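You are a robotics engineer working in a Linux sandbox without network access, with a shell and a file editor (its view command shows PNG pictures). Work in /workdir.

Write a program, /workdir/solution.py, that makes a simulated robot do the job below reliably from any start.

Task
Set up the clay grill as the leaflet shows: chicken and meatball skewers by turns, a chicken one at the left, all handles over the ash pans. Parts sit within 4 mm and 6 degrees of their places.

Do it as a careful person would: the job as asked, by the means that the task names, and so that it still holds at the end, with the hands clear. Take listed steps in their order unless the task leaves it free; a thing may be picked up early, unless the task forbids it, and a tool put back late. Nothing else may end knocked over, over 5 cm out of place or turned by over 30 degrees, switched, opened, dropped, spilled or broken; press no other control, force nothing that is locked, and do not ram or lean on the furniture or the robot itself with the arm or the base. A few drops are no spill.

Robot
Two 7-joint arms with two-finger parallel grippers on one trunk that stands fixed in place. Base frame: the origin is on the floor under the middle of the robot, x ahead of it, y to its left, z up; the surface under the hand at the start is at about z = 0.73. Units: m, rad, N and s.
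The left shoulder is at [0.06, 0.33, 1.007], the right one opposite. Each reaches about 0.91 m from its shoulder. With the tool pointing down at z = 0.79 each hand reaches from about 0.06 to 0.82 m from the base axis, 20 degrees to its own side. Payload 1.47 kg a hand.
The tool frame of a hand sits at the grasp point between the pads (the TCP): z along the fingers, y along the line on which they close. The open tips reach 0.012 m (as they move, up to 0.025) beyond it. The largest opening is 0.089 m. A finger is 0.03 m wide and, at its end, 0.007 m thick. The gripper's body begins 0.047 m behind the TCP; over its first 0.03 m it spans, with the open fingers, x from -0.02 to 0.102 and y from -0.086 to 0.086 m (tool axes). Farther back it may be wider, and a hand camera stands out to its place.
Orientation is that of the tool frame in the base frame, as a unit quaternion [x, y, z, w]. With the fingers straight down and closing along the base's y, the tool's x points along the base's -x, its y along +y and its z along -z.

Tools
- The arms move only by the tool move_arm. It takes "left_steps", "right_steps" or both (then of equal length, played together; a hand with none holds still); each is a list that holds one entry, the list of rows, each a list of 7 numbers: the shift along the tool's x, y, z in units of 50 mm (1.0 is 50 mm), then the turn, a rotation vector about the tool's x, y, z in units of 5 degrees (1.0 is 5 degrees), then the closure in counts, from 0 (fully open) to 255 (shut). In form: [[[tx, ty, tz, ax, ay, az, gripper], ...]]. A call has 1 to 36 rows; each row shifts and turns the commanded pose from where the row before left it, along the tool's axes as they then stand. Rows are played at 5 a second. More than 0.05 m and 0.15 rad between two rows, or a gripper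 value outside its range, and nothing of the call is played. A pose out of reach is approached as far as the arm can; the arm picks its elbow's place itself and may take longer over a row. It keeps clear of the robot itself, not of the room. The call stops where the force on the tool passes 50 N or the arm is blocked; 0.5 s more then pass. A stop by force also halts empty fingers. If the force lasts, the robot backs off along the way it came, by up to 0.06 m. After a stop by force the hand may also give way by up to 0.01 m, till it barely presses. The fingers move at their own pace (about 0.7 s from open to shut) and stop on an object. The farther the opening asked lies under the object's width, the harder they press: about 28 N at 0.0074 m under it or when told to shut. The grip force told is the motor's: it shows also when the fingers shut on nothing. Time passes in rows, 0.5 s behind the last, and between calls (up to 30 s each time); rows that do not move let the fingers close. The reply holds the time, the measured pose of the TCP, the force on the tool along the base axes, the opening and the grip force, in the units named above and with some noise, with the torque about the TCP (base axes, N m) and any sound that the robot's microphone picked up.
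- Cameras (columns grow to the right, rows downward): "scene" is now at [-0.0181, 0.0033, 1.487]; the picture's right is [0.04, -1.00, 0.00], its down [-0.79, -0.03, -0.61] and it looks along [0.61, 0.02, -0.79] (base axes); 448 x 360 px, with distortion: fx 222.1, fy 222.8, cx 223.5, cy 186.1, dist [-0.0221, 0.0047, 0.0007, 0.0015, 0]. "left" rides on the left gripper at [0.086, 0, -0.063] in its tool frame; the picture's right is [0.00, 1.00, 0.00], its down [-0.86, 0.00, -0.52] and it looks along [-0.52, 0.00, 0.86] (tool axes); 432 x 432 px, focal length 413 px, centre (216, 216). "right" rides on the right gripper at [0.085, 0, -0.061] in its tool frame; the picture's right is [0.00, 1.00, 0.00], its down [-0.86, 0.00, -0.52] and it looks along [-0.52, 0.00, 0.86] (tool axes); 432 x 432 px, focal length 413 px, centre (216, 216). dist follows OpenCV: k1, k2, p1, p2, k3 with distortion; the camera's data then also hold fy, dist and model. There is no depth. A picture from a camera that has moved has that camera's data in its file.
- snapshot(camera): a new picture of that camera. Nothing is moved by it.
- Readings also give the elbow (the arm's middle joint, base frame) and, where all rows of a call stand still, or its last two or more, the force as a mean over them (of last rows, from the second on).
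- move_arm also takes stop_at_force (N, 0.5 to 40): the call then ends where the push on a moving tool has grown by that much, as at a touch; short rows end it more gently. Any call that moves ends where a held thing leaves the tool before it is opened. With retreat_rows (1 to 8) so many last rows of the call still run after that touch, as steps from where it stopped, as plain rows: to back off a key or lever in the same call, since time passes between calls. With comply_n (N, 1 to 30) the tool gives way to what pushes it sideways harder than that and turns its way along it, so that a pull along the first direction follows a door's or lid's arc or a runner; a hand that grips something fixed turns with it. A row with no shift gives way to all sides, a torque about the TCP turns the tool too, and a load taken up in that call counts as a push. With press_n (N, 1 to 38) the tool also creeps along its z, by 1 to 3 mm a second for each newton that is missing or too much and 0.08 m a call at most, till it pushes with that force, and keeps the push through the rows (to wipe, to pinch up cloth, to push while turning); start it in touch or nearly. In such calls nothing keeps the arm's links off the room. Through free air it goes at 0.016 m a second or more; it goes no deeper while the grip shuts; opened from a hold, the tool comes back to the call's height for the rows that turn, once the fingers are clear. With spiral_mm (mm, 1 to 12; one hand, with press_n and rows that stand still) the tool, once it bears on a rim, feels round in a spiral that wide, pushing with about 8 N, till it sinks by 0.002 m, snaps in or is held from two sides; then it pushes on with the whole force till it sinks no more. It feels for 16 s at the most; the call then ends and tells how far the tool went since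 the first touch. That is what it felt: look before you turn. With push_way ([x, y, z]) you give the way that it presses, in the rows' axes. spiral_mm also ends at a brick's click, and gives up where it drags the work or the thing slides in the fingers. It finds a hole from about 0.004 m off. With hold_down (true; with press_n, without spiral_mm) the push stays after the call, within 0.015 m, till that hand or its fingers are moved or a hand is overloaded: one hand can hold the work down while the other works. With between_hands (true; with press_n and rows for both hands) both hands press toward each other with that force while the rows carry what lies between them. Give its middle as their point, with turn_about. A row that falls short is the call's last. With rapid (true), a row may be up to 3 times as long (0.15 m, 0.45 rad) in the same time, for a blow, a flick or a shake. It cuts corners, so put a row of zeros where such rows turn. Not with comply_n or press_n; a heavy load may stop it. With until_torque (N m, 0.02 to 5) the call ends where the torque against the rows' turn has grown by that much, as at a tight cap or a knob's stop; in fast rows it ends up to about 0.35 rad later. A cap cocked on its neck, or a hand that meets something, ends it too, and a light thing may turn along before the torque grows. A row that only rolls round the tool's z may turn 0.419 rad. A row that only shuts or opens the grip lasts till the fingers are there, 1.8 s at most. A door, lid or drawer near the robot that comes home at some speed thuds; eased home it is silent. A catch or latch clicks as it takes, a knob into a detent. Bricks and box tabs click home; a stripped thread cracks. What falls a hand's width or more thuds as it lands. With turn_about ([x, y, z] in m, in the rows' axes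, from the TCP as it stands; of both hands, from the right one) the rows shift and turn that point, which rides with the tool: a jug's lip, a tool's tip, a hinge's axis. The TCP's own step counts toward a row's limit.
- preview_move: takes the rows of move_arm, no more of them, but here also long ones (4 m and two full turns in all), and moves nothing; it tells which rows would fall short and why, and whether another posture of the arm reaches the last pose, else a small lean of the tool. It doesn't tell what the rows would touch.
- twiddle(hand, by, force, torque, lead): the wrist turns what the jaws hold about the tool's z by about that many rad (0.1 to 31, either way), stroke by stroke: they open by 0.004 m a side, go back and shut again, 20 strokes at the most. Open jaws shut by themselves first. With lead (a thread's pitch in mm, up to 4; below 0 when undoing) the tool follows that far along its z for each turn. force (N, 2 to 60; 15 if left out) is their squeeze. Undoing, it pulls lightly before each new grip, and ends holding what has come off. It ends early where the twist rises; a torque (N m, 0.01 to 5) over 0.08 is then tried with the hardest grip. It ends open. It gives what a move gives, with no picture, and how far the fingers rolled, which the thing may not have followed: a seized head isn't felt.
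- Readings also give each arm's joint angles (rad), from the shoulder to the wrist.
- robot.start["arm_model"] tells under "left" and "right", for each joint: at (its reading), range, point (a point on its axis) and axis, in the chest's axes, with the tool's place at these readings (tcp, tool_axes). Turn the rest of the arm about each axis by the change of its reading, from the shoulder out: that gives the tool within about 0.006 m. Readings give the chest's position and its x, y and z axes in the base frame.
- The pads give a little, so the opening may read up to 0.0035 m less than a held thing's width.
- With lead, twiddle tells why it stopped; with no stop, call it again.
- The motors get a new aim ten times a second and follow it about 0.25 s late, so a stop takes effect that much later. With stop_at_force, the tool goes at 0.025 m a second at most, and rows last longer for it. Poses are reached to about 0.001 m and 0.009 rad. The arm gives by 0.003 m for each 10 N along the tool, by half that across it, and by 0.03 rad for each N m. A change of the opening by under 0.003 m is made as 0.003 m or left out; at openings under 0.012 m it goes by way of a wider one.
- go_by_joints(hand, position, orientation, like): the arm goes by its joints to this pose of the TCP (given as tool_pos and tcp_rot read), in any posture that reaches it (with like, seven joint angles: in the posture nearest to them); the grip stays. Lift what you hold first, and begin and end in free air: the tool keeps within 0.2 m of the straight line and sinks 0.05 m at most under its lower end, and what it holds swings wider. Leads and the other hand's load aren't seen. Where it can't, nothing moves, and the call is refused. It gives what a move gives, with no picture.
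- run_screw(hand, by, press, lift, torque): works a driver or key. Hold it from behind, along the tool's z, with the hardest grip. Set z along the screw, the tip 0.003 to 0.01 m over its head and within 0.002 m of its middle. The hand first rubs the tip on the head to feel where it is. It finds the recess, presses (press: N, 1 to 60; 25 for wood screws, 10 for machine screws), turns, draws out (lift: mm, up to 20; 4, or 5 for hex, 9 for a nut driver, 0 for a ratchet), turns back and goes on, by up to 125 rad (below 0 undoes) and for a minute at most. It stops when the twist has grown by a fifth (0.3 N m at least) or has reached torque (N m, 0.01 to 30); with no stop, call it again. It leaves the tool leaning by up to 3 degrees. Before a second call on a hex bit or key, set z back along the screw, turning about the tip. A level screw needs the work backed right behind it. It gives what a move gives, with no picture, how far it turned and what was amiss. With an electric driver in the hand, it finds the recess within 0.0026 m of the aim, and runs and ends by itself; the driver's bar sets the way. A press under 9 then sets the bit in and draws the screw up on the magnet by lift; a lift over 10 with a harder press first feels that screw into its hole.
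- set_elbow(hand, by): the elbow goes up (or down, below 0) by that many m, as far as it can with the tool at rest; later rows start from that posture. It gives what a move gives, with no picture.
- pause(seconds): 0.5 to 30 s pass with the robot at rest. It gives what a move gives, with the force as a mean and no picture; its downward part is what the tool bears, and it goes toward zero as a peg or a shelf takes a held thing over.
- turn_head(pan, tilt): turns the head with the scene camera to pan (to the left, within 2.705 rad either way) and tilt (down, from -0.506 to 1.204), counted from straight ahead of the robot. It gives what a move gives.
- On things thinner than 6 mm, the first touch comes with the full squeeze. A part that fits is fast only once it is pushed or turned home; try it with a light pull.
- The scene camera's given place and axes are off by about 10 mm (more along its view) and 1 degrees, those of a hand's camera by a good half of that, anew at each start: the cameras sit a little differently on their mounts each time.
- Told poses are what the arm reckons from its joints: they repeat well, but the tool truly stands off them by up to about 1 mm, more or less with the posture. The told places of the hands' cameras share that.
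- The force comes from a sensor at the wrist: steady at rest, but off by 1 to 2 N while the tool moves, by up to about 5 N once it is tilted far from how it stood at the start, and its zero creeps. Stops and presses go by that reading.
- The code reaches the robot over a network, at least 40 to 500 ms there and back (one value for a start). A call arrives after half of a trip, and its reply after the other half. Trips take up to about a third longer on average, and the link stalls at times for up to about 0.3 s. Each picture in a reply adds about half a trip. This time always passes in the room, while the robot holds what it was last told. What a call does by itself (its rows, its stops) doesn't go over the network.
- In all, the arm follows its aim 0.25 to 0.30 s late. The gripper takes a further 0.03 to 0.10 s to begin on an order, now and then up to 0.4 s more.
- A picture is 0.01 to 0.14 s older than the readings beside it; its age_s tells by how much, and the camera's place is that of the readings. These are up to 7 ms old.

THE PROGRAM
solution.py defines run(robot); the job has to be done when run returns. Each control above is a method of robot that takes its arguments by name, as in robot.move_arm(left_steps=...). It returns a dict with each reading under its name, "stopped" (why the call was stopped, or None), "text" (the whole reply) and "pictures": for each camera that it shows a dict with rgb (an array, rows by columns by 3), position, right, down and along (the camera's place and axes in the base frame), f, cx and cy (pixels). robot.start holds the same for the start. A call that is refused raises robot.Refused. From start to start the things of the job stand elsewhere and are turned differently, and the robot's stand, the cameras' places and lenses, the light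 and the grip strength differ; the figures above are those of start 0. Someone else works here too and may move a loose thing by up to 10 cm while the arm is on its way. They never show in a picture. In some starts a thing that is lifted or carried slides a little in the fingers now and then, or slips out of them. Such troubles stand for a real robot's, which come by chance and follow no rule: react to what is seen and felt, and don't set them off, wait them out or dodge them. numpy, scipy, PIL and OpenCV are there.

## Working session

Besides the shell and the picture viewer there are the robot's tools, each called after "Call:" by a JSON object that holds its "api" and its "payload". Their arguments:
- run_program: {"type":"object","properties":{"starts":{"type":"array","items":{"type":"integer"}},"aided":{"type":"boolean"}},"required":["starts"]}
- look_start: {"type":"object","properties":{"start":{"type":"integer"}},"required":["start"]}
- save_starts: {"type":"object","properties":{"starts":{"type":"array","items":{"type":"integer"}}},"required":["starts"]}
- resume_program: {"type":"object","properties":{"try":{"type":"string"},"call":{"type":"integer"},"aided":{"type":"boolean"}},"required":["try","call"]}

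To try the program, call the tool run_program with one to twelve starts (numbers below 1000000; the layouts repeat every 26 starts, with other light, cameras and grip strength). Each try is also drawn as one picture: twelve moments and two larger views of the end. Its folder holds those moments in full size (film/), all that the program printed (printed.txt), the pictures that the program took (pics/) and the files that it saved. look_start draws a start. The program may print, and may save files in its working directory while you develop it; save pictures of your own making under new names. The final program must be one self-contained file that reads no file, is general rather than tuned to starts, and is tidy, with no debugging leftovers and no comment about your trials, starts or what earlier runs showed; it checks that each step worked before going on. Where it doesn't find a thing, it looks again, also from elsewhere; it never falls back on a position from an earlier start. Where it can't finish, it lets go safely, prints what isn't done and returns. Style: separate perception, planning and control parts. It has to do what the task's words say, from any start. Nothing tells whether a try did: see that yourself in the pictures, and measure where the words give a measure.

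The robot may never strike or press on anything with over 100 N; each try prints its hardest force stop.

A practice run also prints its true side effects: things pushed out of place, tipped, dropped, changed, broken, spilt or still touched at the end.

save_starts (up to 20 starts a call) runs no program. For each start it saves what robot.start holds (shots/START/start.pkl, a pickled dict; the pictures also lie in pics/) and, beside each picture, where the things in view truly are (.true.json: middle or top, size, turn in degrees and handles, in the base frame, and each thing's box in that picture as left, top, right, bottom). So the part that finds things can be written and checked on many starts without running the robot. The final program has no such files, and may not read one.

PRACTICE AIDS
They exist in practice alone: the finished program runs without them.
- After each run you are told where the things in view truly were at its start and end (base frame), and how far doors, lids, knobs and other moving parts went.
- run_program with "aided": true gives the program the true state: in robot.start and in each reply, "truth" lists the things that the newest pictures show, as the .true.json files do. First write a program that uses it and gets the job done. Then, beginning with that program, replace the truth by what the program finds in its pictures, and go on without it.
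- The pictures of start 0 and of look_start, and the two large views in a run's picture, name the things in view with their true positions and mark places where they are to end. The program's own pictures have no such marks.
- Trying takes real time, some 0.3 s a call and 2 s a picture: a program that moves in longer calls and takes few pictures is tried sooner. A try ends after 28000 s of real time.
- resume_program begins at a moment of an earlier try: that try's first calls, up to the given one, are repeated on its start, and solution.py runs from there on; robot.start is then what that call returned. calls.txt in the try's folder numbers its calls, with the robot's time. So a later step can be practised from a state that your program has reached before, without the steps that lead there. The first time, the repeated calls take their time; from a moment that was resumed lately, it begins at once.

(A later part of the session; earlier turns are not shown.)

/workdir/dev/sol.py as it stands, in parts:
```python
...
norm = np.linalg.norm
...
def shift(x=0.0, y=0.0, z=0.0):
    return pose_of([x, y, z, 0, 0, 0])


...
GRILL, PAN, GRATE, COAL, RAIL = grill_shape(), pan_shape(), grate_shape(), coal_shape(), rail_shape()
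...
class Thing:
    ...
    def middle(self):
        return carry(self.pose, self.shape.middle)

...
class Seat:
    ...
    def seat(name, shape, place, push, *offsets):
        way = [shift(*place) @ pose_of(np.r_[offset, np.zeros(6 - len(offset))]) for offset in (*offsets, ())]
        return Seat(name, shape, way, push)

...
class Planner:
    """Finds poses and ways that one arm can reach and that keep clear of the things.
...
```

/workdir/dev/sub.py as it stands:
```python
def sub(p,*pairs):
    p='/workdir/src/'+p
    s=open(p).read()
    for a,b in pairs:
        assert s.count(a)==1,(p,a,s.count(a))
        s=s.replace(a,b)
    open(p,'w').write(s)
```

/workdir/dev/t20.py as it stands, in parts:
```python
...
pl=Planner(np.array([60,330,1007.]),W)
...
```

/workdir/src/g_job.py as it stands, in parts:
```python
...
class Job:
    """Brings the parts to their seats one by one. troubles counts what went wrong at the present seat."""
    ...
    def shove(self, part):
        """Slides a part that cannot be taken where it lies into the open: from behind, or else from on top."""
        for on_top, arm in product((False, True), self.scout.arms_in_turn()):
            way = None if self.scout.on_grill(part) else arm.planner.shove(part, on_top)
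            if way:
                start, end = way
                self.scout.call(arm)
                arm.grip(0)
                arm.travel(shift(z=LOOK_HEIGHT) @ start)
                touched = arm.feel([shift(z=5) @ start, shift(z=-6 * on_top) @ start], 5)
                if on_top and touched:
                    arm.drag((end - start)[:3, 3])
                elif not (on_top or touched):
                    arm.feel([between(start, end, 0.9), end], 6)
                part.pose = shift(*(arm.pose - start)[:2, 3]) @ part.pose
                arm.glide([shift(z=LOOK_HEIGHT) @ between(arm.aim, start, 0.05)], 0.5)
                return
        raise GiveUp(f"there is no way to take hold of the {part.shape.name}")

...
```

Call:
{"api": "run_program", "payload": {"starts": [81,90], "aided": true}}

```text
start 81: the program ran to its end; ended at 445 s after 214 calls; force stops 0; side effects: none; picture: runs/019_start81/film.png
truly, at the start (base frame, m): clay grill middle [0.622, 0.061, 0.787], turned -88.0 degrees; ash pan middle [0.622, 0.51, 0.742], turned -125.0 degrees; fire grate middle [0.883, 0.414, 0.74], turned -72.0 degrees; charcoal stick middle [0.738, 0.289, 0.744], turned -94.0 degrees; charcoal stick middle [0.756, 0.382, 0.744], turned -106.0 degrees; skewer rail middle [0.417, 0.188, 0.741], turned -94.0 degrees; ash pan middle [0.595, -0.424, 0.742], turned -83.0 degrees; fire grate middle [0.892, -0.255, 0.74], turned -70.0 degrees; charcoal stick middle [0.756, -0.073, 0.744], turned -117.0 degrees; charcoal stick middle [0.76, -0.176, 0.744], turned -100.0 degrees; charcoal stick middle [0.756, -0.318, 0.744], turned -63.0 degrees; skewer rail middle [0.432, -0.123, 0.741], turned -70.0 degrees; chicken skewer middle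 [0.608, 0.376, 0.748], turned -94.0 degrees; meatball skewer middle [0.607, -0.163, 0.748], turned -93.0 degrees; chicken skewer middle [0.605, 0.322, 0.748], turned -94.0 degrees; meatball skewer middle [0.605, -0.217, 0.748], turned -93.0 degrees
truly, at the end (base frame, m): clay grill middle [0.622, 0.061, 0.787], turned -88.0 degrees; ash pan middle [0.594, 0.127, 0.777], turned -88.0 degrees; fire grate middle [0.62, 0.127, 0.8], turned -88.0 degrees; charcoal stick middle [0.621, 0.088, 0.811], turned -88.0 degrees; charcoal stick middle [0.619, 0.168, 0.811], turned 92.0 degrees; charcoal stick middle [0.621, 0.129, 0.811], turned 92.0 degrees; skewer rail middle [0.417, 0.188, 0.741], turned -94.0 degrees; ash pan middle [0.598, -0.008, 0.777], turned -88.0 degrees; fire grate middle [0.625, -0.007, 0.8], turned -88.0 degrees; charcoal stick middle [0.756, -0.073, 0.744], turned -117.0 degrees; charcoal stick middle [0.76, -0.176, 0.744], turned -100.0 degrees; charcoal stick middle [0.756, -0.318, 0.744], turned -63.0 degrees; skewer rail middle [0.432, -0.123, 0.741], turned -70.0 degrees; chicken skewer middle [0.608, 0.376, 0.748], turned -94.0 degrees; meatball skewer middle [0.607, -0.163, 0.748], turned -93.0 degrees; chicken skewer middle [0.605, 0.322, 0.748], turned -94.0 degrees
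The grill is set up.
sim 445s calls 214 views 43 wall 515s

start 90: the program ran to its end; ended at 672 s after 302 calls; force stops 0; side effects: none; picture: runs/019_start90/film.png
truly, at the start (base frame, m): clay grill middle [0.616, 0.04, 0.787], turned -92.0 degrees; ash pan middle [0.623, 0.523, 0.742], turned -112.0 degrees; fire grate middle [0.874, 0.438, 0.74], turned -70.0 degrees; charcoal stick middle [0.763, 0.234, 0.744], turned -107.0 degrees; charcoal stick middle [0.764, 0.313, 0.744], turned -78.0 degrees; charcoal stick middle [0.763, 0.369, 0.744], turned -87.0 degrees; skewer rail middle [0.421, 0.143, 0.741], turned -105.0 degrees; ash pan middle [0.612, -0.407, 0.742], turned -76.0 degrees; fire grate middle [0.871, -0.296, 0.74], turned -91.0 degrees; charcoal stick middle [0.756, -0.095, 0.744], turned -124.0 degrees; charcoal stick middle [0.864, -0.157, 0.744], turned -108.0 degrees; charcoal stick middle [0.749, -0.289, 0.744], turned -64.0 degrees; skewer rail middle [0.49, -0.11, 0.741], turned -90.0 degrees; chicken skewer middle [0.623, 0.368, 0.748], turned -88.0 degrees; meatball skewer middle [0.603, -0.169, 0.748], turned -86.0 degrees; chicken skewer middle [0.625, 0.314, 0.748], turned -88.0 degrees
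truly, at the end (base frame, m): clay grill middle [0.616, 0.04, 0.787], turned -92.0 degrees; ash pan middle [0.594, 0.108, 0.777], turned -92.0 degrees; fire grate middle [0.62, 0.107, 0.8], turned -92.0 degrees; charcoal stick middle [0.617, 0.066, 0.811], turned 88.0 degrees; charcoal stick middle [0.621, 0.146, 0.811], turned 88.0 degrees; charcoal stick middle [0.62, 0.106, 0.811], turned 88.0 degrees; skewer rail middle [0.421, 0.143, 0.741], turned -105.0 degrees; ash pan middle [0.588, -0.027, 0.777], turned -92.0 degrees; fire grate middle [0.614, -0.027, 0.8], turned -92.0 degrees; charcoal stick middle [0.756, -0.095, 0.744], turned -124.0 degrees; charcoal stick middle [0.864, -0.157, 0.744], turned -108.0 degrees; charcoal stick middle [0.749, -0.289, 0.744], turned -64.0 degrees; skewer rail middle [0.49, -0.11, 0.741], turned -90.0 degrees; chicken skewer middle [0.623, 0.368, 0.748], turned -88.0 degrees; meatball skewer middle [0.603, -0.169, 0.748], turned -86.0 degrees; chicken skewer middle [0.625, 0.314, 0.748], turned -88.0 degrees
The grill is set up.
sim 671s calls 302 views 53 wall 744s
```

```bash
cd /workdir; for s in 81 90; do echo == $s; grep -n "PRINT shove\|press\|pres10\|FOUND\|PRINT\|INSTALL" runs/019_start$s/log.txt | grep -v "shove False" | cut -c1-250; done; grep "PRINT shove True" -A 12 runs/019_start81/log.txt | sed -n 1,16p | cut -c1-300
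```

```text
== 81
63:[ 53   91.9] INSTALL left ash pan wall 108
89:[ 70  140.4] INSTALL right ash pan wall 156
117:[ 89  180.4] INSTALL right fire grate wall 204
143:[106  212.9] INSTALL left fire grate wall 245
171:[125  252.8] INSTALL charcoal stick 1 wall 290
172:[125  252.8] PRINT shove True 1s (array([759.7, 395.3, 785.6, -0.0, -8.0, 74.3]), array([802.0, 383.4]))
177:[129  266.8]     mv l n=12 pres10.0 push[-0.0392459514928917, -0.13689997170868543, 0.9898071292113322] p=[802.8 383.0 783.6] F=[-3.2, -0.5, 9.5] M=[-0.09, 0.06, -0.04] w=0.0/20.3 
185:[136  278.5]   FOUND [('charcoal stick', array([799.0, 369.3, 730.0, 0.0, 0.0, -16.1]))] dropped ['charcoal stick']
213:[155  318.3] INSTALL charcoal stick 2 wall 369
214:[155  318.3] PRINT shove True 1s (array([739.2, 295.2, 785.3, -0.0, -8.0, 85.9]), array([783.1, 292.0]))
226:[165  340.4]   FOUND [('charcoal stick', array([737.4, 288.3, 730.0, 0.0, 0.0, -4.0]))] dropped ['charcoal stick']
254:[184  379.3] INSTALL charcoal stick 3 wall 438
255:[184  379.3] PRINT shove True 4s (array([761.1, 228.9, 784.9, -0.0, 0.0, -7.4]), array([766.8, 272.5]))
260:[188  395.9]     mv l n=12 pres10.0 push[0.0017440383688441148, -0.004118090597993156, 0.9999899997799954] p=[768.1 272.0 783.0] F=[-0.2, 0.0, 10.0] M=[0.06, 0.12, 0.01] w=0.0/21.8 
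268:[195  407.1]   FOUND [('charcoal stick', array([767.5, 270.2, 730.0, 0.0, 0.0, -8.0]))] dropped ['charcoal stick']
296:[214  444.6] PRINT The grill is set up.
== 90
64:[ 54  103.0] INSTALL left ash pan wall 117
90:[ 71  154.8] INSTALL right ash pan wall 167
91:[ 71  154.8] PRINT shove True 0s None
92:[ 71  154.8] PRINT shove True 0s (array([621.3, -404.2, 759.4, -0.0, -0.0, 14.2]), array([663.9, -393.4]))
99:[ 77  173.2]     mv r n=12 pres10.0 push[0.001488826298595721, 0.004218341179354543, 0.9999899944469182] p=[665.5 -393.5 758.6] F=[-2.8, 0.2, 9.8] M=[-0.03, 0.05, -0.02] w=0.0/22.0 
107:[ 84  186.3]   FOUND [('ash pan', array([608.4, -407.1, 730.0, 0.0, 0.0, 14.7]))] dropped ['ash pan']
133:[101  226.4] INSTALL right fire grate wall 246
134:[101  226.4] PRINT shove True 1s (array([867.1, -295.4, 766.5, -0.0, -42.0, -1.1]), array([911.1, -296.3]))
139:[105  240.9]     mv r n=12 pres10.0 push[-0.6683089801233434, 0.009022397091406235, 0.7438290821399912] p=[913.5 -296.9 765.8] F=[-4.7, -0.5, 10.5] M=[-0.11, -0.01, -0.05] w=0.0/21.8 
147:[112  254.3]   FOUND [('fire grate', array([918.1, -296.2, 730.0, 0.0, 0.0, 0.5]))] dropped ['fire grate']
173:[129  289.5] INSTALL left fire grate wall 320
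174:[129  289.5] PRINT shove True 0s None
175:[129  289.5] PRINT shove True 1s (array([867.3, 437.5, 765.8, 6.3, -47.6, 7.6]), array([908.7, 452.3]))
182:[135  311.7]     mv l n=12 pres10.0 push[-0.7449936608367693, 0.003183579767470704, 0.6670639475589222] p=[911.5 451.5 764.3] F=[-5.5, -0.8, 10.4] M=[-0.15, -0.06, -0.13] w=0.0/22.4 
190:[142  325.4]   FOUND [('fire grate', array([918.6, 452.2, 730.0, 0.0, 0.0, 19.0]))] dropped ['fire grate']
233:[171  382.9] INSTALL charcoal stick 1 wall 427
234:[171  382.9] PRINT shove True 1s (array([765.1, 361.2, 785.2, 0.0, -8.0, 93.1]), array([809.0, 363.5]))
239:[175  397.7]     mv l n=12 pres10.0 push[0.003876100778620231, -0.14382373941722487, 0.9895957294889668] p=[810.2 362.3 783.7] F=[-2.4, 0.6, 9.8] M=[0.05, 0.01, -0.02] w=0.0/22.3 
247:[182  411.1]   FOUND [('charcoal stick', array([807.2, 371.1, 730.0, 0.0, 0.0, 3.2]))] dropped ['charcoal stick']
293:[214  477.2] INSTALL charcoal stick 2 wall 526
294:[214  477.2] PRINT shove True 2s (array([765.8, 326.4, 787.3, 8.0, -8.0, 102.5]), array([808.7, 335.9]))
299:[218  493.4]     mv l n=12 pres10.0 push[-0.09947083595914732, -0.16524122477968173, 0.9812241794956437] p=[809.6 334.9 784.9] F=[-4.1, 0.3, 10.4] M=[-0.17, 0.01, -0.06] w=0.0/23.2 
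307:[225  507.1]   FOUND [('charcoal stick', array([806.5, 323.0, 730.0, 0.0, 0.0, 12.4]))] dropped ['charcoal stick']
353:[257  571.4] INSTALL charcoal stick 3 wall 632
354:[257  571.4] PRINT shove True 1s (array([771.8, 232.0, 788.4, -0.0, -17.0, -16.5]), array([814.0, 219.5]))
359:[261  586.3]     mv l n=12 pres10.0 push[-0.2825028924681829, 0.07836113802748171, 0.9560604833346832] p=[816.0 218.2 786.9] F=[-3.7, 2.0, 10.1] M=[-0.06, 0.12, -0.05] w=0.0/23.0 
367:[268  598.1]   FOUND [('charcoal stick', array([806.0, 221.5, 730.0, 0.0, 0.0, -16.1]))] dropped ['charcoal stick']
415:[302  671.3] PRINT The grill is set up.
[125  252.8] PRINT shove True 1s (array([759.7, 395.3, 785.6, -0.0, -8.0, 74.3]), array([802.0, 383.4]))
[126  256.3]     mv l n=1  p=[489.0 54.6 1049.5] F=[-0.7, -1.6, -0.1] M=[0.17, -0.08, 0.17] w=0.0/20.6 
[127  260.1]     mv l n=15  p=[759.0 395.2 830.3] F=[-0.4, -0.1, 0.1] M=[0.04, -0.08, 0.01] w=0.0/20.7 
[128  263.6]     mv l n=12 stop5 p=[760.0 394.6 783.3] F=[-0.4, -0.5, 0.7] M=[0.05, 0.0, 0.01] w=0.0/20.4 STOP in row 12 (left hand): touch; the commanded pose now lies on the row's line, as far along as the tool got
[128  263.6]       felt TOUCH [0.3 -0.7 3.7] [0.0 -0.2 -0.3] F [-0.4 -0.5 0.7]
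[129  266.8]     mv l n=12 pres10.0 push[-0.0392459514928917, -0.13689997170868543, 0.9898071292113322] p=[802.8 383.0 783.6] F=[-3.2, -0.5, 9.5] M=[-0.09, 0.06, -0.04] w=0.0/20.3 
[130  268.5]     mv l n=5  p=[799.7 384.4 820.2] F=[-0.2, -0.4, -0.1] M=[0.07, -0.03, 0.0] w=0.0/20.4 
[131  272.3]     mv l n=15  p=[490.1 51.1 1047.2] F=[-0.8, -1.6, -0.1] M=[0.17, -0.09, 0.17] w=88.8/0.1 
[133  273.5]   view 29 l [490.1 50.8 1046.7 1.5 -48.0 1.8] aimerr [0.1 -0.2 -0.3] J 1.06 -0.25 -0.31 2.31 -1.09 0.71 1.51
[133  273.5]   fit grill v29 match=0.85/0.82/761 step=[-0.1 -0.0 -0.0 0.0 0.0 -0.0] at=[621.4 60.0 730.1 0.0 0.0 1.6]
[133  273.5]   SEEK [799.8 368.7 744.3] {'thorough': False}
[134  277.3]     mv l n=12  p=[757.9 364.8 1061.9] F=[-0.6, -1.1, 0.1] M=[0.16, -0.07, 0.09] w=88.8/0.0 
[136  278.5]   view 30 l [757.7 364.9 1062.0 0.2 -31.1 0.3] aimerr [-0.1 -0.0 -0.0] J 0.51 0.47 -0.72 1.48 0.48 0.79 -0.32
--
[155  318.3] PRINT shove True 1s (array([739.2, 295.2, 785.3, -0.0, -8.0, 85.9]), array([783.1, 292.0]))
[156  321.1]     mv l n=1  p=[488.2 52.6 1049.2] F=[-0.6, -1.6, -0.2] M=[0.17, -0.07, 0.17] w=0.0/22.6 
```

```bash
cd /workdir; sed -n 215,220p runs/019_start81/log.txt | cut -c1-250; python3 dev/ls.py 019_start90 | cut -c1-420 | sed -n 5,12p
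```

```text
[156  321.1]     mv l n=1  p=[488.2 52.6 1049.2] F=[-0.6, -1.6, -0.2] M=[0.17, -0.07, 0.17] w=0.0/22.6 
[157  325.3]     mv l n=17  p=[738.9 296.0 829.8] F=[-0.4, -0.2, -0.1] M=[0.03, -0.05, 0.01] w=0.0/23.1 
[158  328.5]     mv l n=12 stop5 p=[739.2 295.6 783.4] F=[-1.1, -0.2, 3.6] M=[0.02, 0.01, -0.02] w=0.0/22.9 
[158  328.5]       felt  [-0.0 0.4 4.1] [0.0 0.0 0.3] F [-1.1 -0.2 3.6]
[159  330.2]     mv l n=5  p=[738.5 296.0 826.3] F=[-0.2, -0.4, -0.1] M=[0.06, -0.02, 0.0] w=0.0/22.6 
[160  334.5]     mv l n=17  p=[488.0 52.9 1049.8] F=[-0.5, -1.7, -0.1] M=[0.18, -0.05, 0.18] w=88.8/0.0 
#101 right fire grate !!shove True 1s (array([867.1, -295.4, 766.5, 0, -42.0, -1.1]) T[0.7 -0.5 5.4] G:91 FOUND [fire grate, [918.1, -296.2, 730, 0, 0, 0.5]] dropped [fire grate] | r d c5.0 w45 v27:81 v28:80 G:97 G:85 v29:88
#129 left fire grate !!shove True 0s None !!shove True 1s (array([867.3, 437.5, 765.8, 6.3, -47.6, 7.6]) T[0.7 0.5 4.6] G:89 FOUND [fire grate, [918.6, 452.2, 730, 0, 0, 19.0]] dropped [fire grate] | l s c2.9 w45 v32:85 | l d c0.1 w45 v33:80 v34:74 G:99 f[0.8 0.1 1.4] G:82 v35:82
#171 coal 1 !!shove True 1s (array([765.1, 361.2, 785.2, 0, -8.0, 93.1]),  T[1.0 -0.5 4.8] G:92 FOUND [charcoal stick, [807.2, 371.1, 730, 0, 0, 3.2]] dropped [charcoal stick] | l s c0.9 w33 v38:88 | l d c3.2 w51.5 v39:69 v40:97 G:98 f[0.4 -0.5 1.9] G:92 v41:92
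#214 coal 2 !!shove True 2s (array([765.8, 326.4, 787.3, 8.0, -8.0, 102.5] T[1.4 -1.0 3.9] G:92 FOUND [charcoal stick, [806.5, 323.0, 730, 0, 0, 12.4]] dropped [charcoal stick] | l s c0.8 w33 v44:97 f[0.9 -0.3 1.5] | l d c3.3 w51.5 v45:96 v46:85 G:52 f[0 -0.9 1.6] G:91 v47:94
#257 coal 3 !!shove True 1s (array([771.8, 232.0, 788.4, 0, -17.0, -16.5]) T[1.4 -1.4 4.5] G:91 FOUND [charcoal stick, [806.0, 221.5, 730, 0, 0, -16.1]] dropped [charcoal stick] | l s c1.0 w33 v50:90 | l d c2.9 w51.5 v51:86 v52:82 G:78 T[-0.1 -0.6 1.7] G:89 v53:97 !!The grill is set up.
```

```bash
cd /workdir/dev; python3 - <<'E'
from sub import sub
sub('g_job.py',("shift(z=-6 * on_top) @ start]","shift(z=-12 if on_top else 0) @ start]"))
E
cat > x8.py <<'E'
# ---- practice-only fault injection: push the grates far out first
CUR = dict(n=0, far=False)
_choose, _shove, _init, _wto = Job.choose, Planner.shove, Job.__init__, Planner._way_to_open
def choose(self, part, seat):
    CUR['far'] = False
    if part.shape is GRATE and seat.name not in CUR and part.middle[0] > 800:
        CUR[seat.name] = 1; CUR['far'] = True; return part, None
    return _choose(self, part, seat)
def wto(pl, thing, way):
    if not CUR['far']: return _wto(pl, thing, way)
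    if way[0] < 0.85: return np.inf
    return min(96, (918 - norm((thing.middle - pl.shoulder)[:2])) - 4) if abs(thing.middle[1] - pl.shoulder[1]) < 300 else np.inf
def init(self, robot):
    _init(self, robot); self.pending = self.pending[2:4]
Job.choose, Job.__init__, Planner._way_to_open = choose, init, wto
Planner.shove = lambda pl, t, top: _shove(pl, t, top) if top or not CUR['far'] else None
E
python3 build.py trace.py x8.py
```

```text
(no output)
```

Call:
{"api": "run_program", "payload": {"starts": [81,90,35], "aided": true}}

```text
start 81: the program ran to its end; ended at 300 s after 140 calls; force stops 0; side effects: none; picture: runs/020_start81/film.png
truly, at the start (base frame, m): clay grill middle [0.622, 0.061, 0.787], turned -88.0 degrees; ash pan middle [0.622, 0.51, 0.742], turned -125.0 degrees; fire grate middle [0.883, 0.414, 0.74], turned -72.0 degrees; charcoal stick middle [0.738, 0.289, 0.744], turned -94.0 degrees; charcoal stick middle [0.756, 0.382, 0.744], turned -106.0 degrees; skewer rail middle [0.417, 0.188, 0.741], turned -94.0 degrees; ash pan middle [0.595, -0.424, 0.742], turned -83.0 degrees; fire grate middle [0.892, -0.255, 0.74], turned -70.0 degrees; charcoal stick middle [0.756, -0.073, 0.744], turned -117.0 degrees; charcoal stick middle [0.76, -0.176, 0.744], turned -100.0 degrees; charcoal stick middle [0.756, -0.318, 0.744], turned -63.0 degrees; skewer rail middle [0.432, -0.123, 0.741], turned -70.0 degrees; chicken skewer middle [0.608, 0.376, 0.748], turned -94.0 degrees; meatball skewer middle [0.607, -0.163, 0.748], turned -93.0 degrees; chicken skewer middle [0.605, 0.322, 0.748], turned -94.0 degrees; meatball skewer middle [0.605, -0.217, 0.748], turned -93.0 degrees
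truly, at the end (base frame, m): clay grill middle [0.622, 0.061, 0.787], turned -88.0 degrees; ash pan middle [0.622, 0.51, 0.742], turned -125.0 degrees; fire grate middle [0.623, -0.006, 0.8], turned -88.0 degrees; charcoal stick middle [0.761, 0.23, 0.744], turned -97.0 degrees; charcoal stick middle [0.738, 0.289, 0.744], turned -94.0 degrees; charcoal stick middle [0.756, 0.382, 0.744], turned -106.0 degrees; skewer rail middle [0.417, 0.188, 0.741], turned -94.0 degrees; ash pan middle [0.595, -0.424, 0.742], turned -83.0 degrees; fire grate middle [0.621, 0.128, 0.8], turned -88.0 degrees; charcoal stick middle [0.756, -0.073, 0.744], turned -117.0 degrees; charcoal stick middle [0.76, -0.176, 0.744], turned -100.0 degrees; charcoal stick middle [0.756, -0.318, 0.744], turned -63.0 degrees; skewer rail middle [0.432, -0.123, 0.741], turned -70.0 degrees; chicken skewer middle [0.608, 0.376, 0.748], turned -94.0 degrees; meatball skewer middle [0.607, -0.163, 0.748], turned -93.0 degrees; chicken skewer middle [0.605, 0.322, 0.748], turned -94.0 degrees
The grill is set up.
sim 300s calls 140 views 29 wall 350s

start 90: the program ran to its end; ended at 417 s after 181 calls; force stops 0; side effects: none; picture: runs/020_start90/film.png
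truly, at the start (base frame, m): clay grill middle [0.616, 0.04, 0.787], turned -92.0 degrees; ash pan middle [0.623, 0.523, 0.742], turned -112.0 degrees; fire grate middle [0.874, 0.438, 0.74], turned -70.0 degrees; charcoal stick middle [0.763, 0.234, 0.744], turned -107.0 degrees; charcoal stick middle [0.764, 0.313, 0.744], turned -78.0 degrees; charcoal stick middle [0.763, 0.369, 0.744], turned -87.0 degrees; skewer rail middle [0.421, 0.143, 0.741], turned -105.0 degrees; ash pan middle [0.612, -0.407, 0.742], turned -76.0 degrees; fire grate middle [0.871, -0.296, 0.74], turned -91.0 degrees; charcoal stick middle [0.756, -0.095, 0.744], turned -124.0 degrees; charcoal stick middle [0.864, -0.157, 0.744], turned -108.0 degrees; charcoal stick middle [0.749, -0.289, 0.744], turned -64.0 degrees; skewer rail middle [0.49, -0.11, 0.741], turned -90.0 degrees; chicken skewer middle [0.623, 0.368, 0.748], turned -88.0 degrees; meatball skewer middle [0.603, -0.169, 0.748], turned -86.0 degrees; chicken skewer middle [0.625, 0.314, 0.748], turned -88.0 degrees
truly, at the end (base frame, m): clay grill middle [0.616, 0.04, 0.787], turned -92.0 degrees; ash pan middle [0.623, 0.523, 0.742], turned -112.0 degrees; fire grate middle [0.614, -0.027, 0.8], turned -92.0 degrees; charcoal stick middle [0.763, 0.234, 0.744], turned -107.0 degrees; charcoal stick middle [0.764, 0.313, 0.744], turned -78.0 degrees; charcoal stick middle [0.763, 0.369, 0.744], turned -87.0 degrees; skewer rail middle [0.421, 0.143, 0.741], turned -105.0 degrees; ash pan middle [0.612, -0.407, 0.742], turned -76.0 degrees; fire grate middle [0.619, 0.108, 0.8], turned -92.0 degrees; charcoal stick middle [0.756, -0.095, 0.744], turned -124.0 degrees; charcoal stick middle [0.864, -0.157, 0.744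], turned -108.0 degrees; charcoal stick middle [0.749, -0.289, 0.744], turned -64.0 degrees; skewer rail middle [0.49, -0.11, 0.741], turned -90.0 degrees; chicken skewer middle [0.623, 0.368, 0.748], turned -88.0 degrees; meatball skewer middle [0.603, -0.169, 0.748], turned -86.0 degrees; chicken skewer middle [0.625, 0.314, 0.748], turned -88.0 degrees
left fire grate: it does not go in
The grill is set up.
sim 416s calls 181 views 35 wall 498s

start 35: the program ran to its end; ended at 213 s after 106 calls; force stops 0; side effects: none; picture: runs/020_start35/film.png
truly, at the start (base frame, m): clay grill middle [0.612, 0.045, 0.787], turned -81.0 degrees; ash pan middle [0.544, 0.514, 0.742], turned -69.0 degrees; fire grate middle [0.779, 0.495, 0.74], turned -119.0 degrees; charcoal stick middle [0.76, 0.225, 0.744], turned -84.0 degrees; charcoal stick middle [0.752, 0.294, 0.744], turned -89.0 degrees; charcoal stick middle [0.762, 0.357, 0.744], turned -95.0 degrees; skewer rail middle [0.416, 0.165, 0.741], turned -100.0 degrees; ash pan middle [0.576, -0.417, 0.742], turned -91.0 degrees; fire grate middle [0.811, -0.386, 0.74], turned -97.0 degrees; charcoal stick middle [0.794, -0.103, 0.744], turned -87.0 degrees; charcoal stick middle [0.824, -0.2, 0.744], turned -122.0 degrees; charcoal stick middle [0.744, -0.235, 0.744], turned -75.0 degrees; skewer rail middle [0.464, -0.137, 0.741], turned -95.0 degrees; chicken skewer middle [0.612, 0.365, 0.748], turned -92.0 degrees; meatball skewer middle [0.6, -0.173, 0.748], turned -85.0 degrees; chicken skewer middle [0.611, 0.311, 0.748], turned -92.0 degrees
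truly, at the end (base frame, m): clay grill middle [0.612, 0.045, 0.787], turned -81.0 degrees; ash pan middle [0.544, 0.514, 0.742], turned -69.0 degrees; fire grate middle [0.602, 0.111, 0.8], turned -81.0 degrees; charcoal stick middle [0.76, 0.225, 0.744], turned -84.0 degrees; charcoal stick middle [0.752, 0.294, 0.744], turned -89.0 degrees; charcoal stick middle [0.762, 0.357, 0.744], turned -95.0 degrees; skewer rail middle [0.416, 0.165, 0.741], turned -100.0 degrees; ash pan middle [0.576, -0.417, 0.742], turned -91.0 degrees; fire grate middle [0.623, -0.021, 0.8], turned -81.0 degrees; charcoal stick middle [0.794, -0.103, 0.744], turned -87.0 degrees; charcoal stick middle [0.824, -0.2, 0.744], turned -122.0 degrees; charcoal stick middle [0.744, -0.235, 0.744], turned -75.0 degrees; skewer rail middle [0.464, -0.137, 0.741], turned -95.0 degrees; chicken skewer middle [0.612, 0.365, 0.748], turned -92.0 degrees; meatball skewer middle [0.6, -0.173, 0.748], turned -85.0 degrees; chicken skewer middle [0.611, 0.311, 0.748], turned -92.0 degrees
The grill is set up.
sim 213s calls 106 views 24 wall 256s
```

```bash
cd /workdir; for s in 81 90 35; do python3 dev/ls.py 020_start$s | cut -c1-900; done; grep "pres10" runs/020_start*/log.txt | sed 's/push\[[^]]*\]//' | cut -c1-200
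```

```text
== 020_start81

#53 right fire grate !!shove True 0s None !!shove True 3s (array([841.1, -270.7, 765.8, 4.3, -47.8, 5.2] T[0.9 0 10.7] G:88 FOUND [fire grate, [972.9, -229.9, 730, 0, 0, 14.1]] dropped [fire grate] | noplan | l d c2.2 w45 v19:78 v20:71w.50 G:93 G:79 v21:73
#85 left fire grate !!shove True 0s None !!shove True 0s (array([919.0, -242.1, 765.2, 5.7, -51.7, 6.2] T[0.4 0 10.9] G:89 FOUND [fire grate, [974.4, -229.5, 730, 0, 0, 14.3]] dropped [fire grate] | noplan !!shove False 0s None !!shove False 0s None !!shove True 1s (array([920.4, -241.8, 765.2, 5.7, -51.7, 6.3] T[0.5 1.4 10.9] G:88 FOUND [fire grate, [941.1, -212.2, 730, 0, 0, 9.8]] dropped [fire grate] | r s c4.9 w45 v26:81 | r d c0.2 w45 v27:77 v28:75 G:96 f[0.7 -0.6 1.5] G:80 v29:81(1.7 -0.6 0 0 0 0) !!The grill is set up.
== 020_start90

#54 right fire grate !!shove True 0s None !!shove True 3s (array([818.8, -294.5, 765.8, 2.1, -48.0, 2.5] T[1.0 0.9 11.5] G:91 FOUND [fire grate, [971.9, -304.2, 730, 0, 0, -12.2]] dropped [fire grate] | noplan | l d c2.0 w45 v19:82 v20:76 G:98 G:82 v21:76
#86 left fire grate !!shove True 0s None !!shove True 0s (array([917.5, -294.8, 765.2, 1.5, -52.0, 1.6] T[0.3 -1.2 11.5] G:92 FOUND [fire grate, [979.2, -303.9, 730, 0, 0, -12.2]] dropped [fire grate] | noplan !!shove False 0s None !!shove False 0s None !!shove True 0s (array([924.9, -294.5, 765.2, 1.5, -52.0, 1.6] T[0.1 -0.7 11.5] G:91 FOUND [fire grate, [940, -293.7, 730, 0, 0, -10.3]] dropped [fire grate] | r s c4.7 w45 v26:79 | r d c0.2 w45 v27:77 v28:77 G:73 f[-68.7 -157.2 74.7] v29:76 G:87 f[-68.4 -153.2 90.6] v30:83 G:96(-0.7 1.9 0 0 0 0.1) f[-129.3 -146.6 182.0] !!it does not go in f[-6.9 -10 10.8] G:92 FOUND [fire grate, [414.6, -368.8, 730, 0, 0, 0]] dropped [fire grate] | r d c0.2 w45 v33:83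 v34:77 G:94 G:83 v35:79 !!The grill is set up.
== 020_start35

#54 right fire grate !!shove True 0s None !!shove True 1s (array([801.2, -390.8, 776.0, 0, -42.0, 83.4]) T[0.2 -0.2 9.8] G:91(0.2 2.0 0 0 0 0.3) FOUND [fire grate, [875.2, -392.4, 730, 0, 0, -5.7]] dropped [fire grate] | r d c2.4 w45 v19:71 v20:85 G:94 f[0.7 0.3 1.8] G:86 v21:91
#85 left fire grate | l d c0.7 w45 v22:81 v23:76 G:92(-0.1 -1.9 0 0 0 -0.1) G:78 v24:82 !!The grill is set up.
runs/020_start35/log.txt:[ 60  123.8]     mv r n=24 pres10.0  p=[901.7 -401.5 773.6] F=[-6.6, -1.2, 9.7] M=[0.1, -0.3, 0.17] w=0.0/22.3 
runs/020_start81/log.txt:[ 59  128.2]     mv r n=20 pres10.0  p=[922.3 -241.2 764.4] F=[-4.3, -1.6, 11.1] M=[0.06, 0.07, 0.05] w=0.0/21.5 
runs/020_start81/log.txt:[ 91  199.7]     mv r n=4 pres10.0  p=[920.5 -241.9 763.9] F=[-2.4, -1.1, 7.8] M=[0.07, 0.06, 0.1] w=0.0/21.8 
runs/020_start81/log.txt:[102  224.8]     mv r n=12 pres10.0  p=[887.0 -220.1 763.6] F=[4.5, -2.7, 9.4] M=[0.05, -0.17, 0.06] w=0.0/22.1 
runs/020_start90/log.txt:[ 60  140.1]     mv r n=23 pres10.0  p=[920.7 -294.9 764.9] F=[-4.9, 0.1, 10.7] M=[-0.08, -0.12, -0.08] w=0.0/22.0 
runs/020_start90/log.txt:[ 92  216.6]     mv r n=5 pres10.0  p=[925.4 -295.7 764.3] F=[-4.8, 0.5, 10.1] M=[-0.04, -0.07, 0.0] w=0.0/22.0 
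runs/020_start90/log.txt:[103  244.7]     mv r n=12 pres10.0  p=[887.1 -285.3 764.2] F=[3.8, -0.8, 9.2] M=[-0.07, -0.31, -0.01] w=0.0/22.2 
```

```bash
cd /workdir; awk '/\[ *1(0[3-9]|[1-6][0-9]) /' runs/020_start90/log.txt | sed 's/push\[[^]]*\]//; s/M=\[[^]]*\]//' | cut -c1-330 | sed -n 8,62p
```

```text
[109  264.6]     go_by_joints 
[110  268.1]     mv r n=12  p=[775.8 -290.3 1052.1] F=[0.1, 0.1, -0.1]  w=88.8/0.1 
[112  269.5]   view 25 r [776.1 -290.5 1052.1 0.7 -31.0 -0.0] aimerr [0.1 0.0 0.1] J 0.23 0.46 -0.22 1.41 0.11 0.74 0.00
[112  269.5]   FOUND [('fire grate', array([940.0, -293.7, 730.0, 0.0, 0.0, -10.3]))] dropped ['fire grate']
[112  269.5]   plan 0.2s [940.0 -293.7 730.0 0.0 0.0 -10.3] ('right', 'stage', 'cost 4.7 w 45 open 61', array([914.2, -289.0, 765.7, -8.6, -47.2, -10.3]), array([393.8, -359.1, 765.7, -1.7, -48.0, -2.1]))
[112  269.5]   PICK [914.2 -289.0 765.7 -8.6 -47.2 -10.3]
[113  274.5]     mv r n=9  p=[914.5 -292.0 811.4] F=[-0.1, 0.1, 0.2]  w=60.8/0.1 
[115  275.9]   view 26 r [914.4 -291.9 811.4 -8.5 -47.4 -10.0] aimerr [0.0 -0.2 0.1] J 0.25 1.29 -0.39 0.89 0.11 0.20 0.37
[115  275.9]   fit fire grate v26 match=0.79/0.65/686 step=[-0.2 -1.0 0.0 0.0 0.0 -0.1] at=[939.5 -294.7 730.0 0.0 0.0 -10.4]
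[116  277.8]     mv r n=1  p=[913.7 -290.4 797.5] F=[-0.3, 0.2, -0.1]  w=60.8/0.0 
[117  280.3]     mv r n=8 stop5 p=[914.0 -290.7 765.6] F=[-0.2, 0.1, -0.3]  w=60.8/0.0 
[117  280.3]       felt  [0.2 -0.8 -0.1] [-0.0 -0.1 -0.2] F [-0.2 0.1 -0.3]
[118  282.2]     mv r n=1  p=[913.8 -290.5 765.2] F=[-0.4, -0.2, -0.2]  w=44.8/27.7 
[119  284.3]     mv r n=6  p=[913.5 -290.3 809.9] F=[-0.1, 0.2, -4.3]  w=44.8/28.2 
[119  284.3]   PUT [420.0 -360.0 730.0 0.0 0.0 -2.1]
[120  292.6]     mv r n=31  p=[393.9 -359.0 800.2] F=[0.1, 0.2, -4.1]  w=44.8/28.2 
[121  294.1]     mv r n=3  p=[395.0 -359.3 786.6] F=[-0.3, 0.1, -3.9]  w=44.8/27.2 
[122  296.2]     mv r n=6 stop4 p=[394.3 -359.2 764.6] F=[-0.1, 0.2, -4.0]  w=44.8/28.3 
[122  296.2]       felt  [0.1 -0.1 -0.3] [-0.2 0.1 0.2] F [-0.1 0.2 -4.0]
[123  297.6]     mv r n=1  p=[394.3 -359.4 764.6] F=[-0.2, 0.1, 0.1]  w=52.4/0.1 
[124  299.5]     mv r n=5  p=[394.5 -359.5 799.2] F=[-0.3, 0.1, -0.2]  w=52.4/0.1 
[124  299.5]   plan 0.1s [420.1 -360.1 729.0 -0.2 0.1 -1.8] ('right', 'direct', 'cost 0.2 w 45 open 61', array([418.4, -360.0, 763.2, -0.5, -9.9, -1.8]), array([616.7, 107.4, 824.3, -0.4, -10.0, -2.1]))
[124  299.5]   PICK [418.4 -360.0 763.2 -0.5 -9.9 -1.8]
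[125  302.1]     mv r n=8  p=[418.1 -359.4 807.9] F=[0.0, -0.1, -0.3]  w=60.5/0.0 
[127  303.5]   view 27 r [418.1 -359.7 808.1 -0.1 -10.0 -1.8] aimerr [-0.0 -0.0 0.0] J 0.95 0.52 -1.32 2.35 -2.20 -0.70 2.12
[127  303.5]   fit fire grate v27 match=0.77/0.75/826 step=[-0.7 0.5 0.0 -0.0 0.0 0.5] at=[419.4 -359.6 729.0 -0.2 0.1 -1.3]
[128  305.3]     mv r n=1  p=[417.8 -360.1 795.5] F=[-0.2, -0.2, -0.1]  w=60.5/0.0 
[129  307.8]     mv r n=8 stop5 p=[417.7 -359.6 762.6] F=[-0.2, -0.1, -0.2]  w=60.5/0.1 
[129  307.8]       felt  [0.0 -0.2 -0.6] [-0.0 0.3 -0.1] F [-0.2 -0.1 -0.2]
[130  309.9]     mv r n=1  p=[418.3 -359.3 763.4] F=[-1.1, -0.5, 5.0]  w=44.8/27.7 
[131  312.1]     mv r n=6  p=[417.6 -358.7 807.4] F=[-0.1, 0.1, -4.5]  w=44.8/28.1 
[131  312.1]   PUT [618.5 107.3 790.0 0.0 0.0 -2.1]
[132  316.8]     mv r n=24  p=[547.0 -54.6 898.6] F=[-0.1, -0.1, -4.3]  w=44.8/27.8  right hand out of reach, approached as far as the arm can: row 17 (row 17: joint 6, 7 at its end (1 is at the shoulder); short by 0.018 m and 0.0 rad)
[134  318.2]   view 28 r [547.1 -54.7 899.3 -0.1 -10.1 -1.8] aimerr [-5.6 -13.0 0.2] J 1.08 1.41 -1.78 1.16 -1.62 -1.65 3.06
[134  318.2]   fit fire grate v28 match=0.77/0.59/592 step=[-0.4 -0.3 -0.3 -0.0 -0.3 -0.4] at=[548.4 -54.4 865.9 0.1 -0.0 -1.4]
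[134  318.2]   fit grill v28 match=0.73/0.73/41 step=[-0.3 1.3 -0.0 0.0 0.0 0.0] at=[615.8 41.7 730.0 0.0 0.0 -2.0]
[135  320.3]     mv r n=10  p=[547.4 -52.1 898.3] F=[0.1, -0.1, -4.6]  w=44.8/27.3  right hand out of reach, approached as far as the arm can: row 2 (row 2: joint 6, 7 at its end (1 is at the shoulder); short by 0.017 m and 0.017 rad)
[136  321.6]     mv r n=35 stop10 p=[548.2 -48.8 897.4] F=[-0.1, -0.1, -4.2]  w=44.8/27.6  right hand out of reach, approached as far as the arm can: row 2 (row 2: joint 6, 7 at its end (1 is at the shoulder); short by 0.007 m and 0.0 rad)
[136  321.6]       felt  [-68.7 -157.2 74.7] [0.4 -0.8 1.1] F [-0.1 -0.1 -4.2]
[137  323.1]     mv r n=17  p=[547.0 -50.1 915.8] F=[-0.1, -0.2, -4.3]  w=44.8/28.1  right hand out of reach, approached as far as the arm can: row 2 (row 2: joint 6, 7 at its end (1 is at the shoulder); short by 0.012 m and 0.0 rad)
[139  324.5]   view 29 r [547.1 -50.1 915.7 0.7 -10.9 -0.8] aimerr [-5.6 -12.6 1.4] J 1.07 1.38 -1.79 1.15 -1.63 -1.66 3.06
[139  324.5]   fit fire grate v29 match=0.76/0.63/591 step=[-0.0 -0.0 -0.0 -0.0 -0.1 -0.1] at=[548.8 -49.3 882.3 0.7 -0.7 -0.3]
[139  324.5]   fit grill v29 match=0.87/0.90/63 step=[-0.4 1.5 -0.0 0.0 0.0 0.0] at=[615.7 41.9 730.0 0.0 0.0 -2.0]
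[140  326.5]     mv r n=10  p=[548.0 -47.5 914.6] F=[0.0, -0.2, -4.5]  w=44.8/28.3  right hand out of reach, approached as far as the arm can: row 2 (row 2: joint 6, 7 at its end (1 is at the shoulder); short by 0.016 m and 0.017 rad)
[141  327.8]     mv r n=35 stop10 p=[548.3 -44.6 913.3] F=[-0.3, 0.0, -4.4]  w=44.8/27.7  right hand out of reach, approached as far as the arm can: row 2 (row 2: joint 6, 7 at its end (1 is at the shoulder); short by 0.007 m and 0.0 rad)
[141  327.8]       felt  [-68.4 -153.2 90.6] [0.5 -1.7 1.8] F [-0.3 0.0 -4.4]
[142  329.3]     mv r n=3  p=[548.8 -44.3 897.1] F=[0.0, -0.1, -4.5]  w=44.8/27.4 
[143  332.1]     mv r n=18  p=[476.8 -46.9 1024.8] F=[0.0, 0.1, -4.7]  w=44.8/27.6  right hand out of reach, approached as far as the arm can: row 8 (row 8: joint 6, 7 at its end (1 is at the shoulder); short by 0.009 m and 0.0 rad)
[145  333.5]   view 30 r [476.9 -47.0 1024.7 1.0 -11.8 -0.3] aimerr [-11.2 -12.3 10.2] J 1.30 1.09 -1.77 1.29 -1.96 -1.67 3.06
[145  333.5]   fit fire grate v30 match=0.83/0.90/593 step=[0.1 0.0 -0.0 0.1 0.2 0.0] at=[479.4 -46.1 991.4 1.0 -1.9 0.2]
[145  333.5]   fit grill v30 match=0.96/0.94/135 step=[-0.7 1.9 -0.0 0.0 0.0 0.1] at=[615.4 42.3 730.0 0.0 0.0 -2.0]
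[146  335.4]     mv r n=13  p=[483.2 -41.7 1016.5] F=[-0.3, 0.1, -4.5]  w=44.8/27.4  right hand out of reach, approached as far as the arm can: row 2 (row 2: joint 6, 7 at its end (1 is at the shoulder); short by 0.009 m and 0.0 rad)
[147  337.0]     mv r n=36 stop10 p=[487.3 -37.0 1009.9] F=[-0.1, 0.0, -4.2]  w=44.8/28.0  right hand out of reach, approached as far as the arm can: row 3 (row 3: joint 6, 7 at its end (1 is at the shoulder); short by 0.006 m and 0.0 rad)
[148  338.4]     mv r n=8 stop10 p=[486.9 -37.6 1004.7] F=[-0.2, 0.0, -4.2]  w=44.8/27.6  right hand out of reach, approached as far as the arm can: row 2 (row 2: joint 6, 7 at its end (1 is at the shoulder); short by 0.003 m and 0.017 rad)
[148  338.4]       felt  [-129.3 -146.6 182.0] [1.4 -1.7 2.6] F [-0.2 0.0 -4.2]
```

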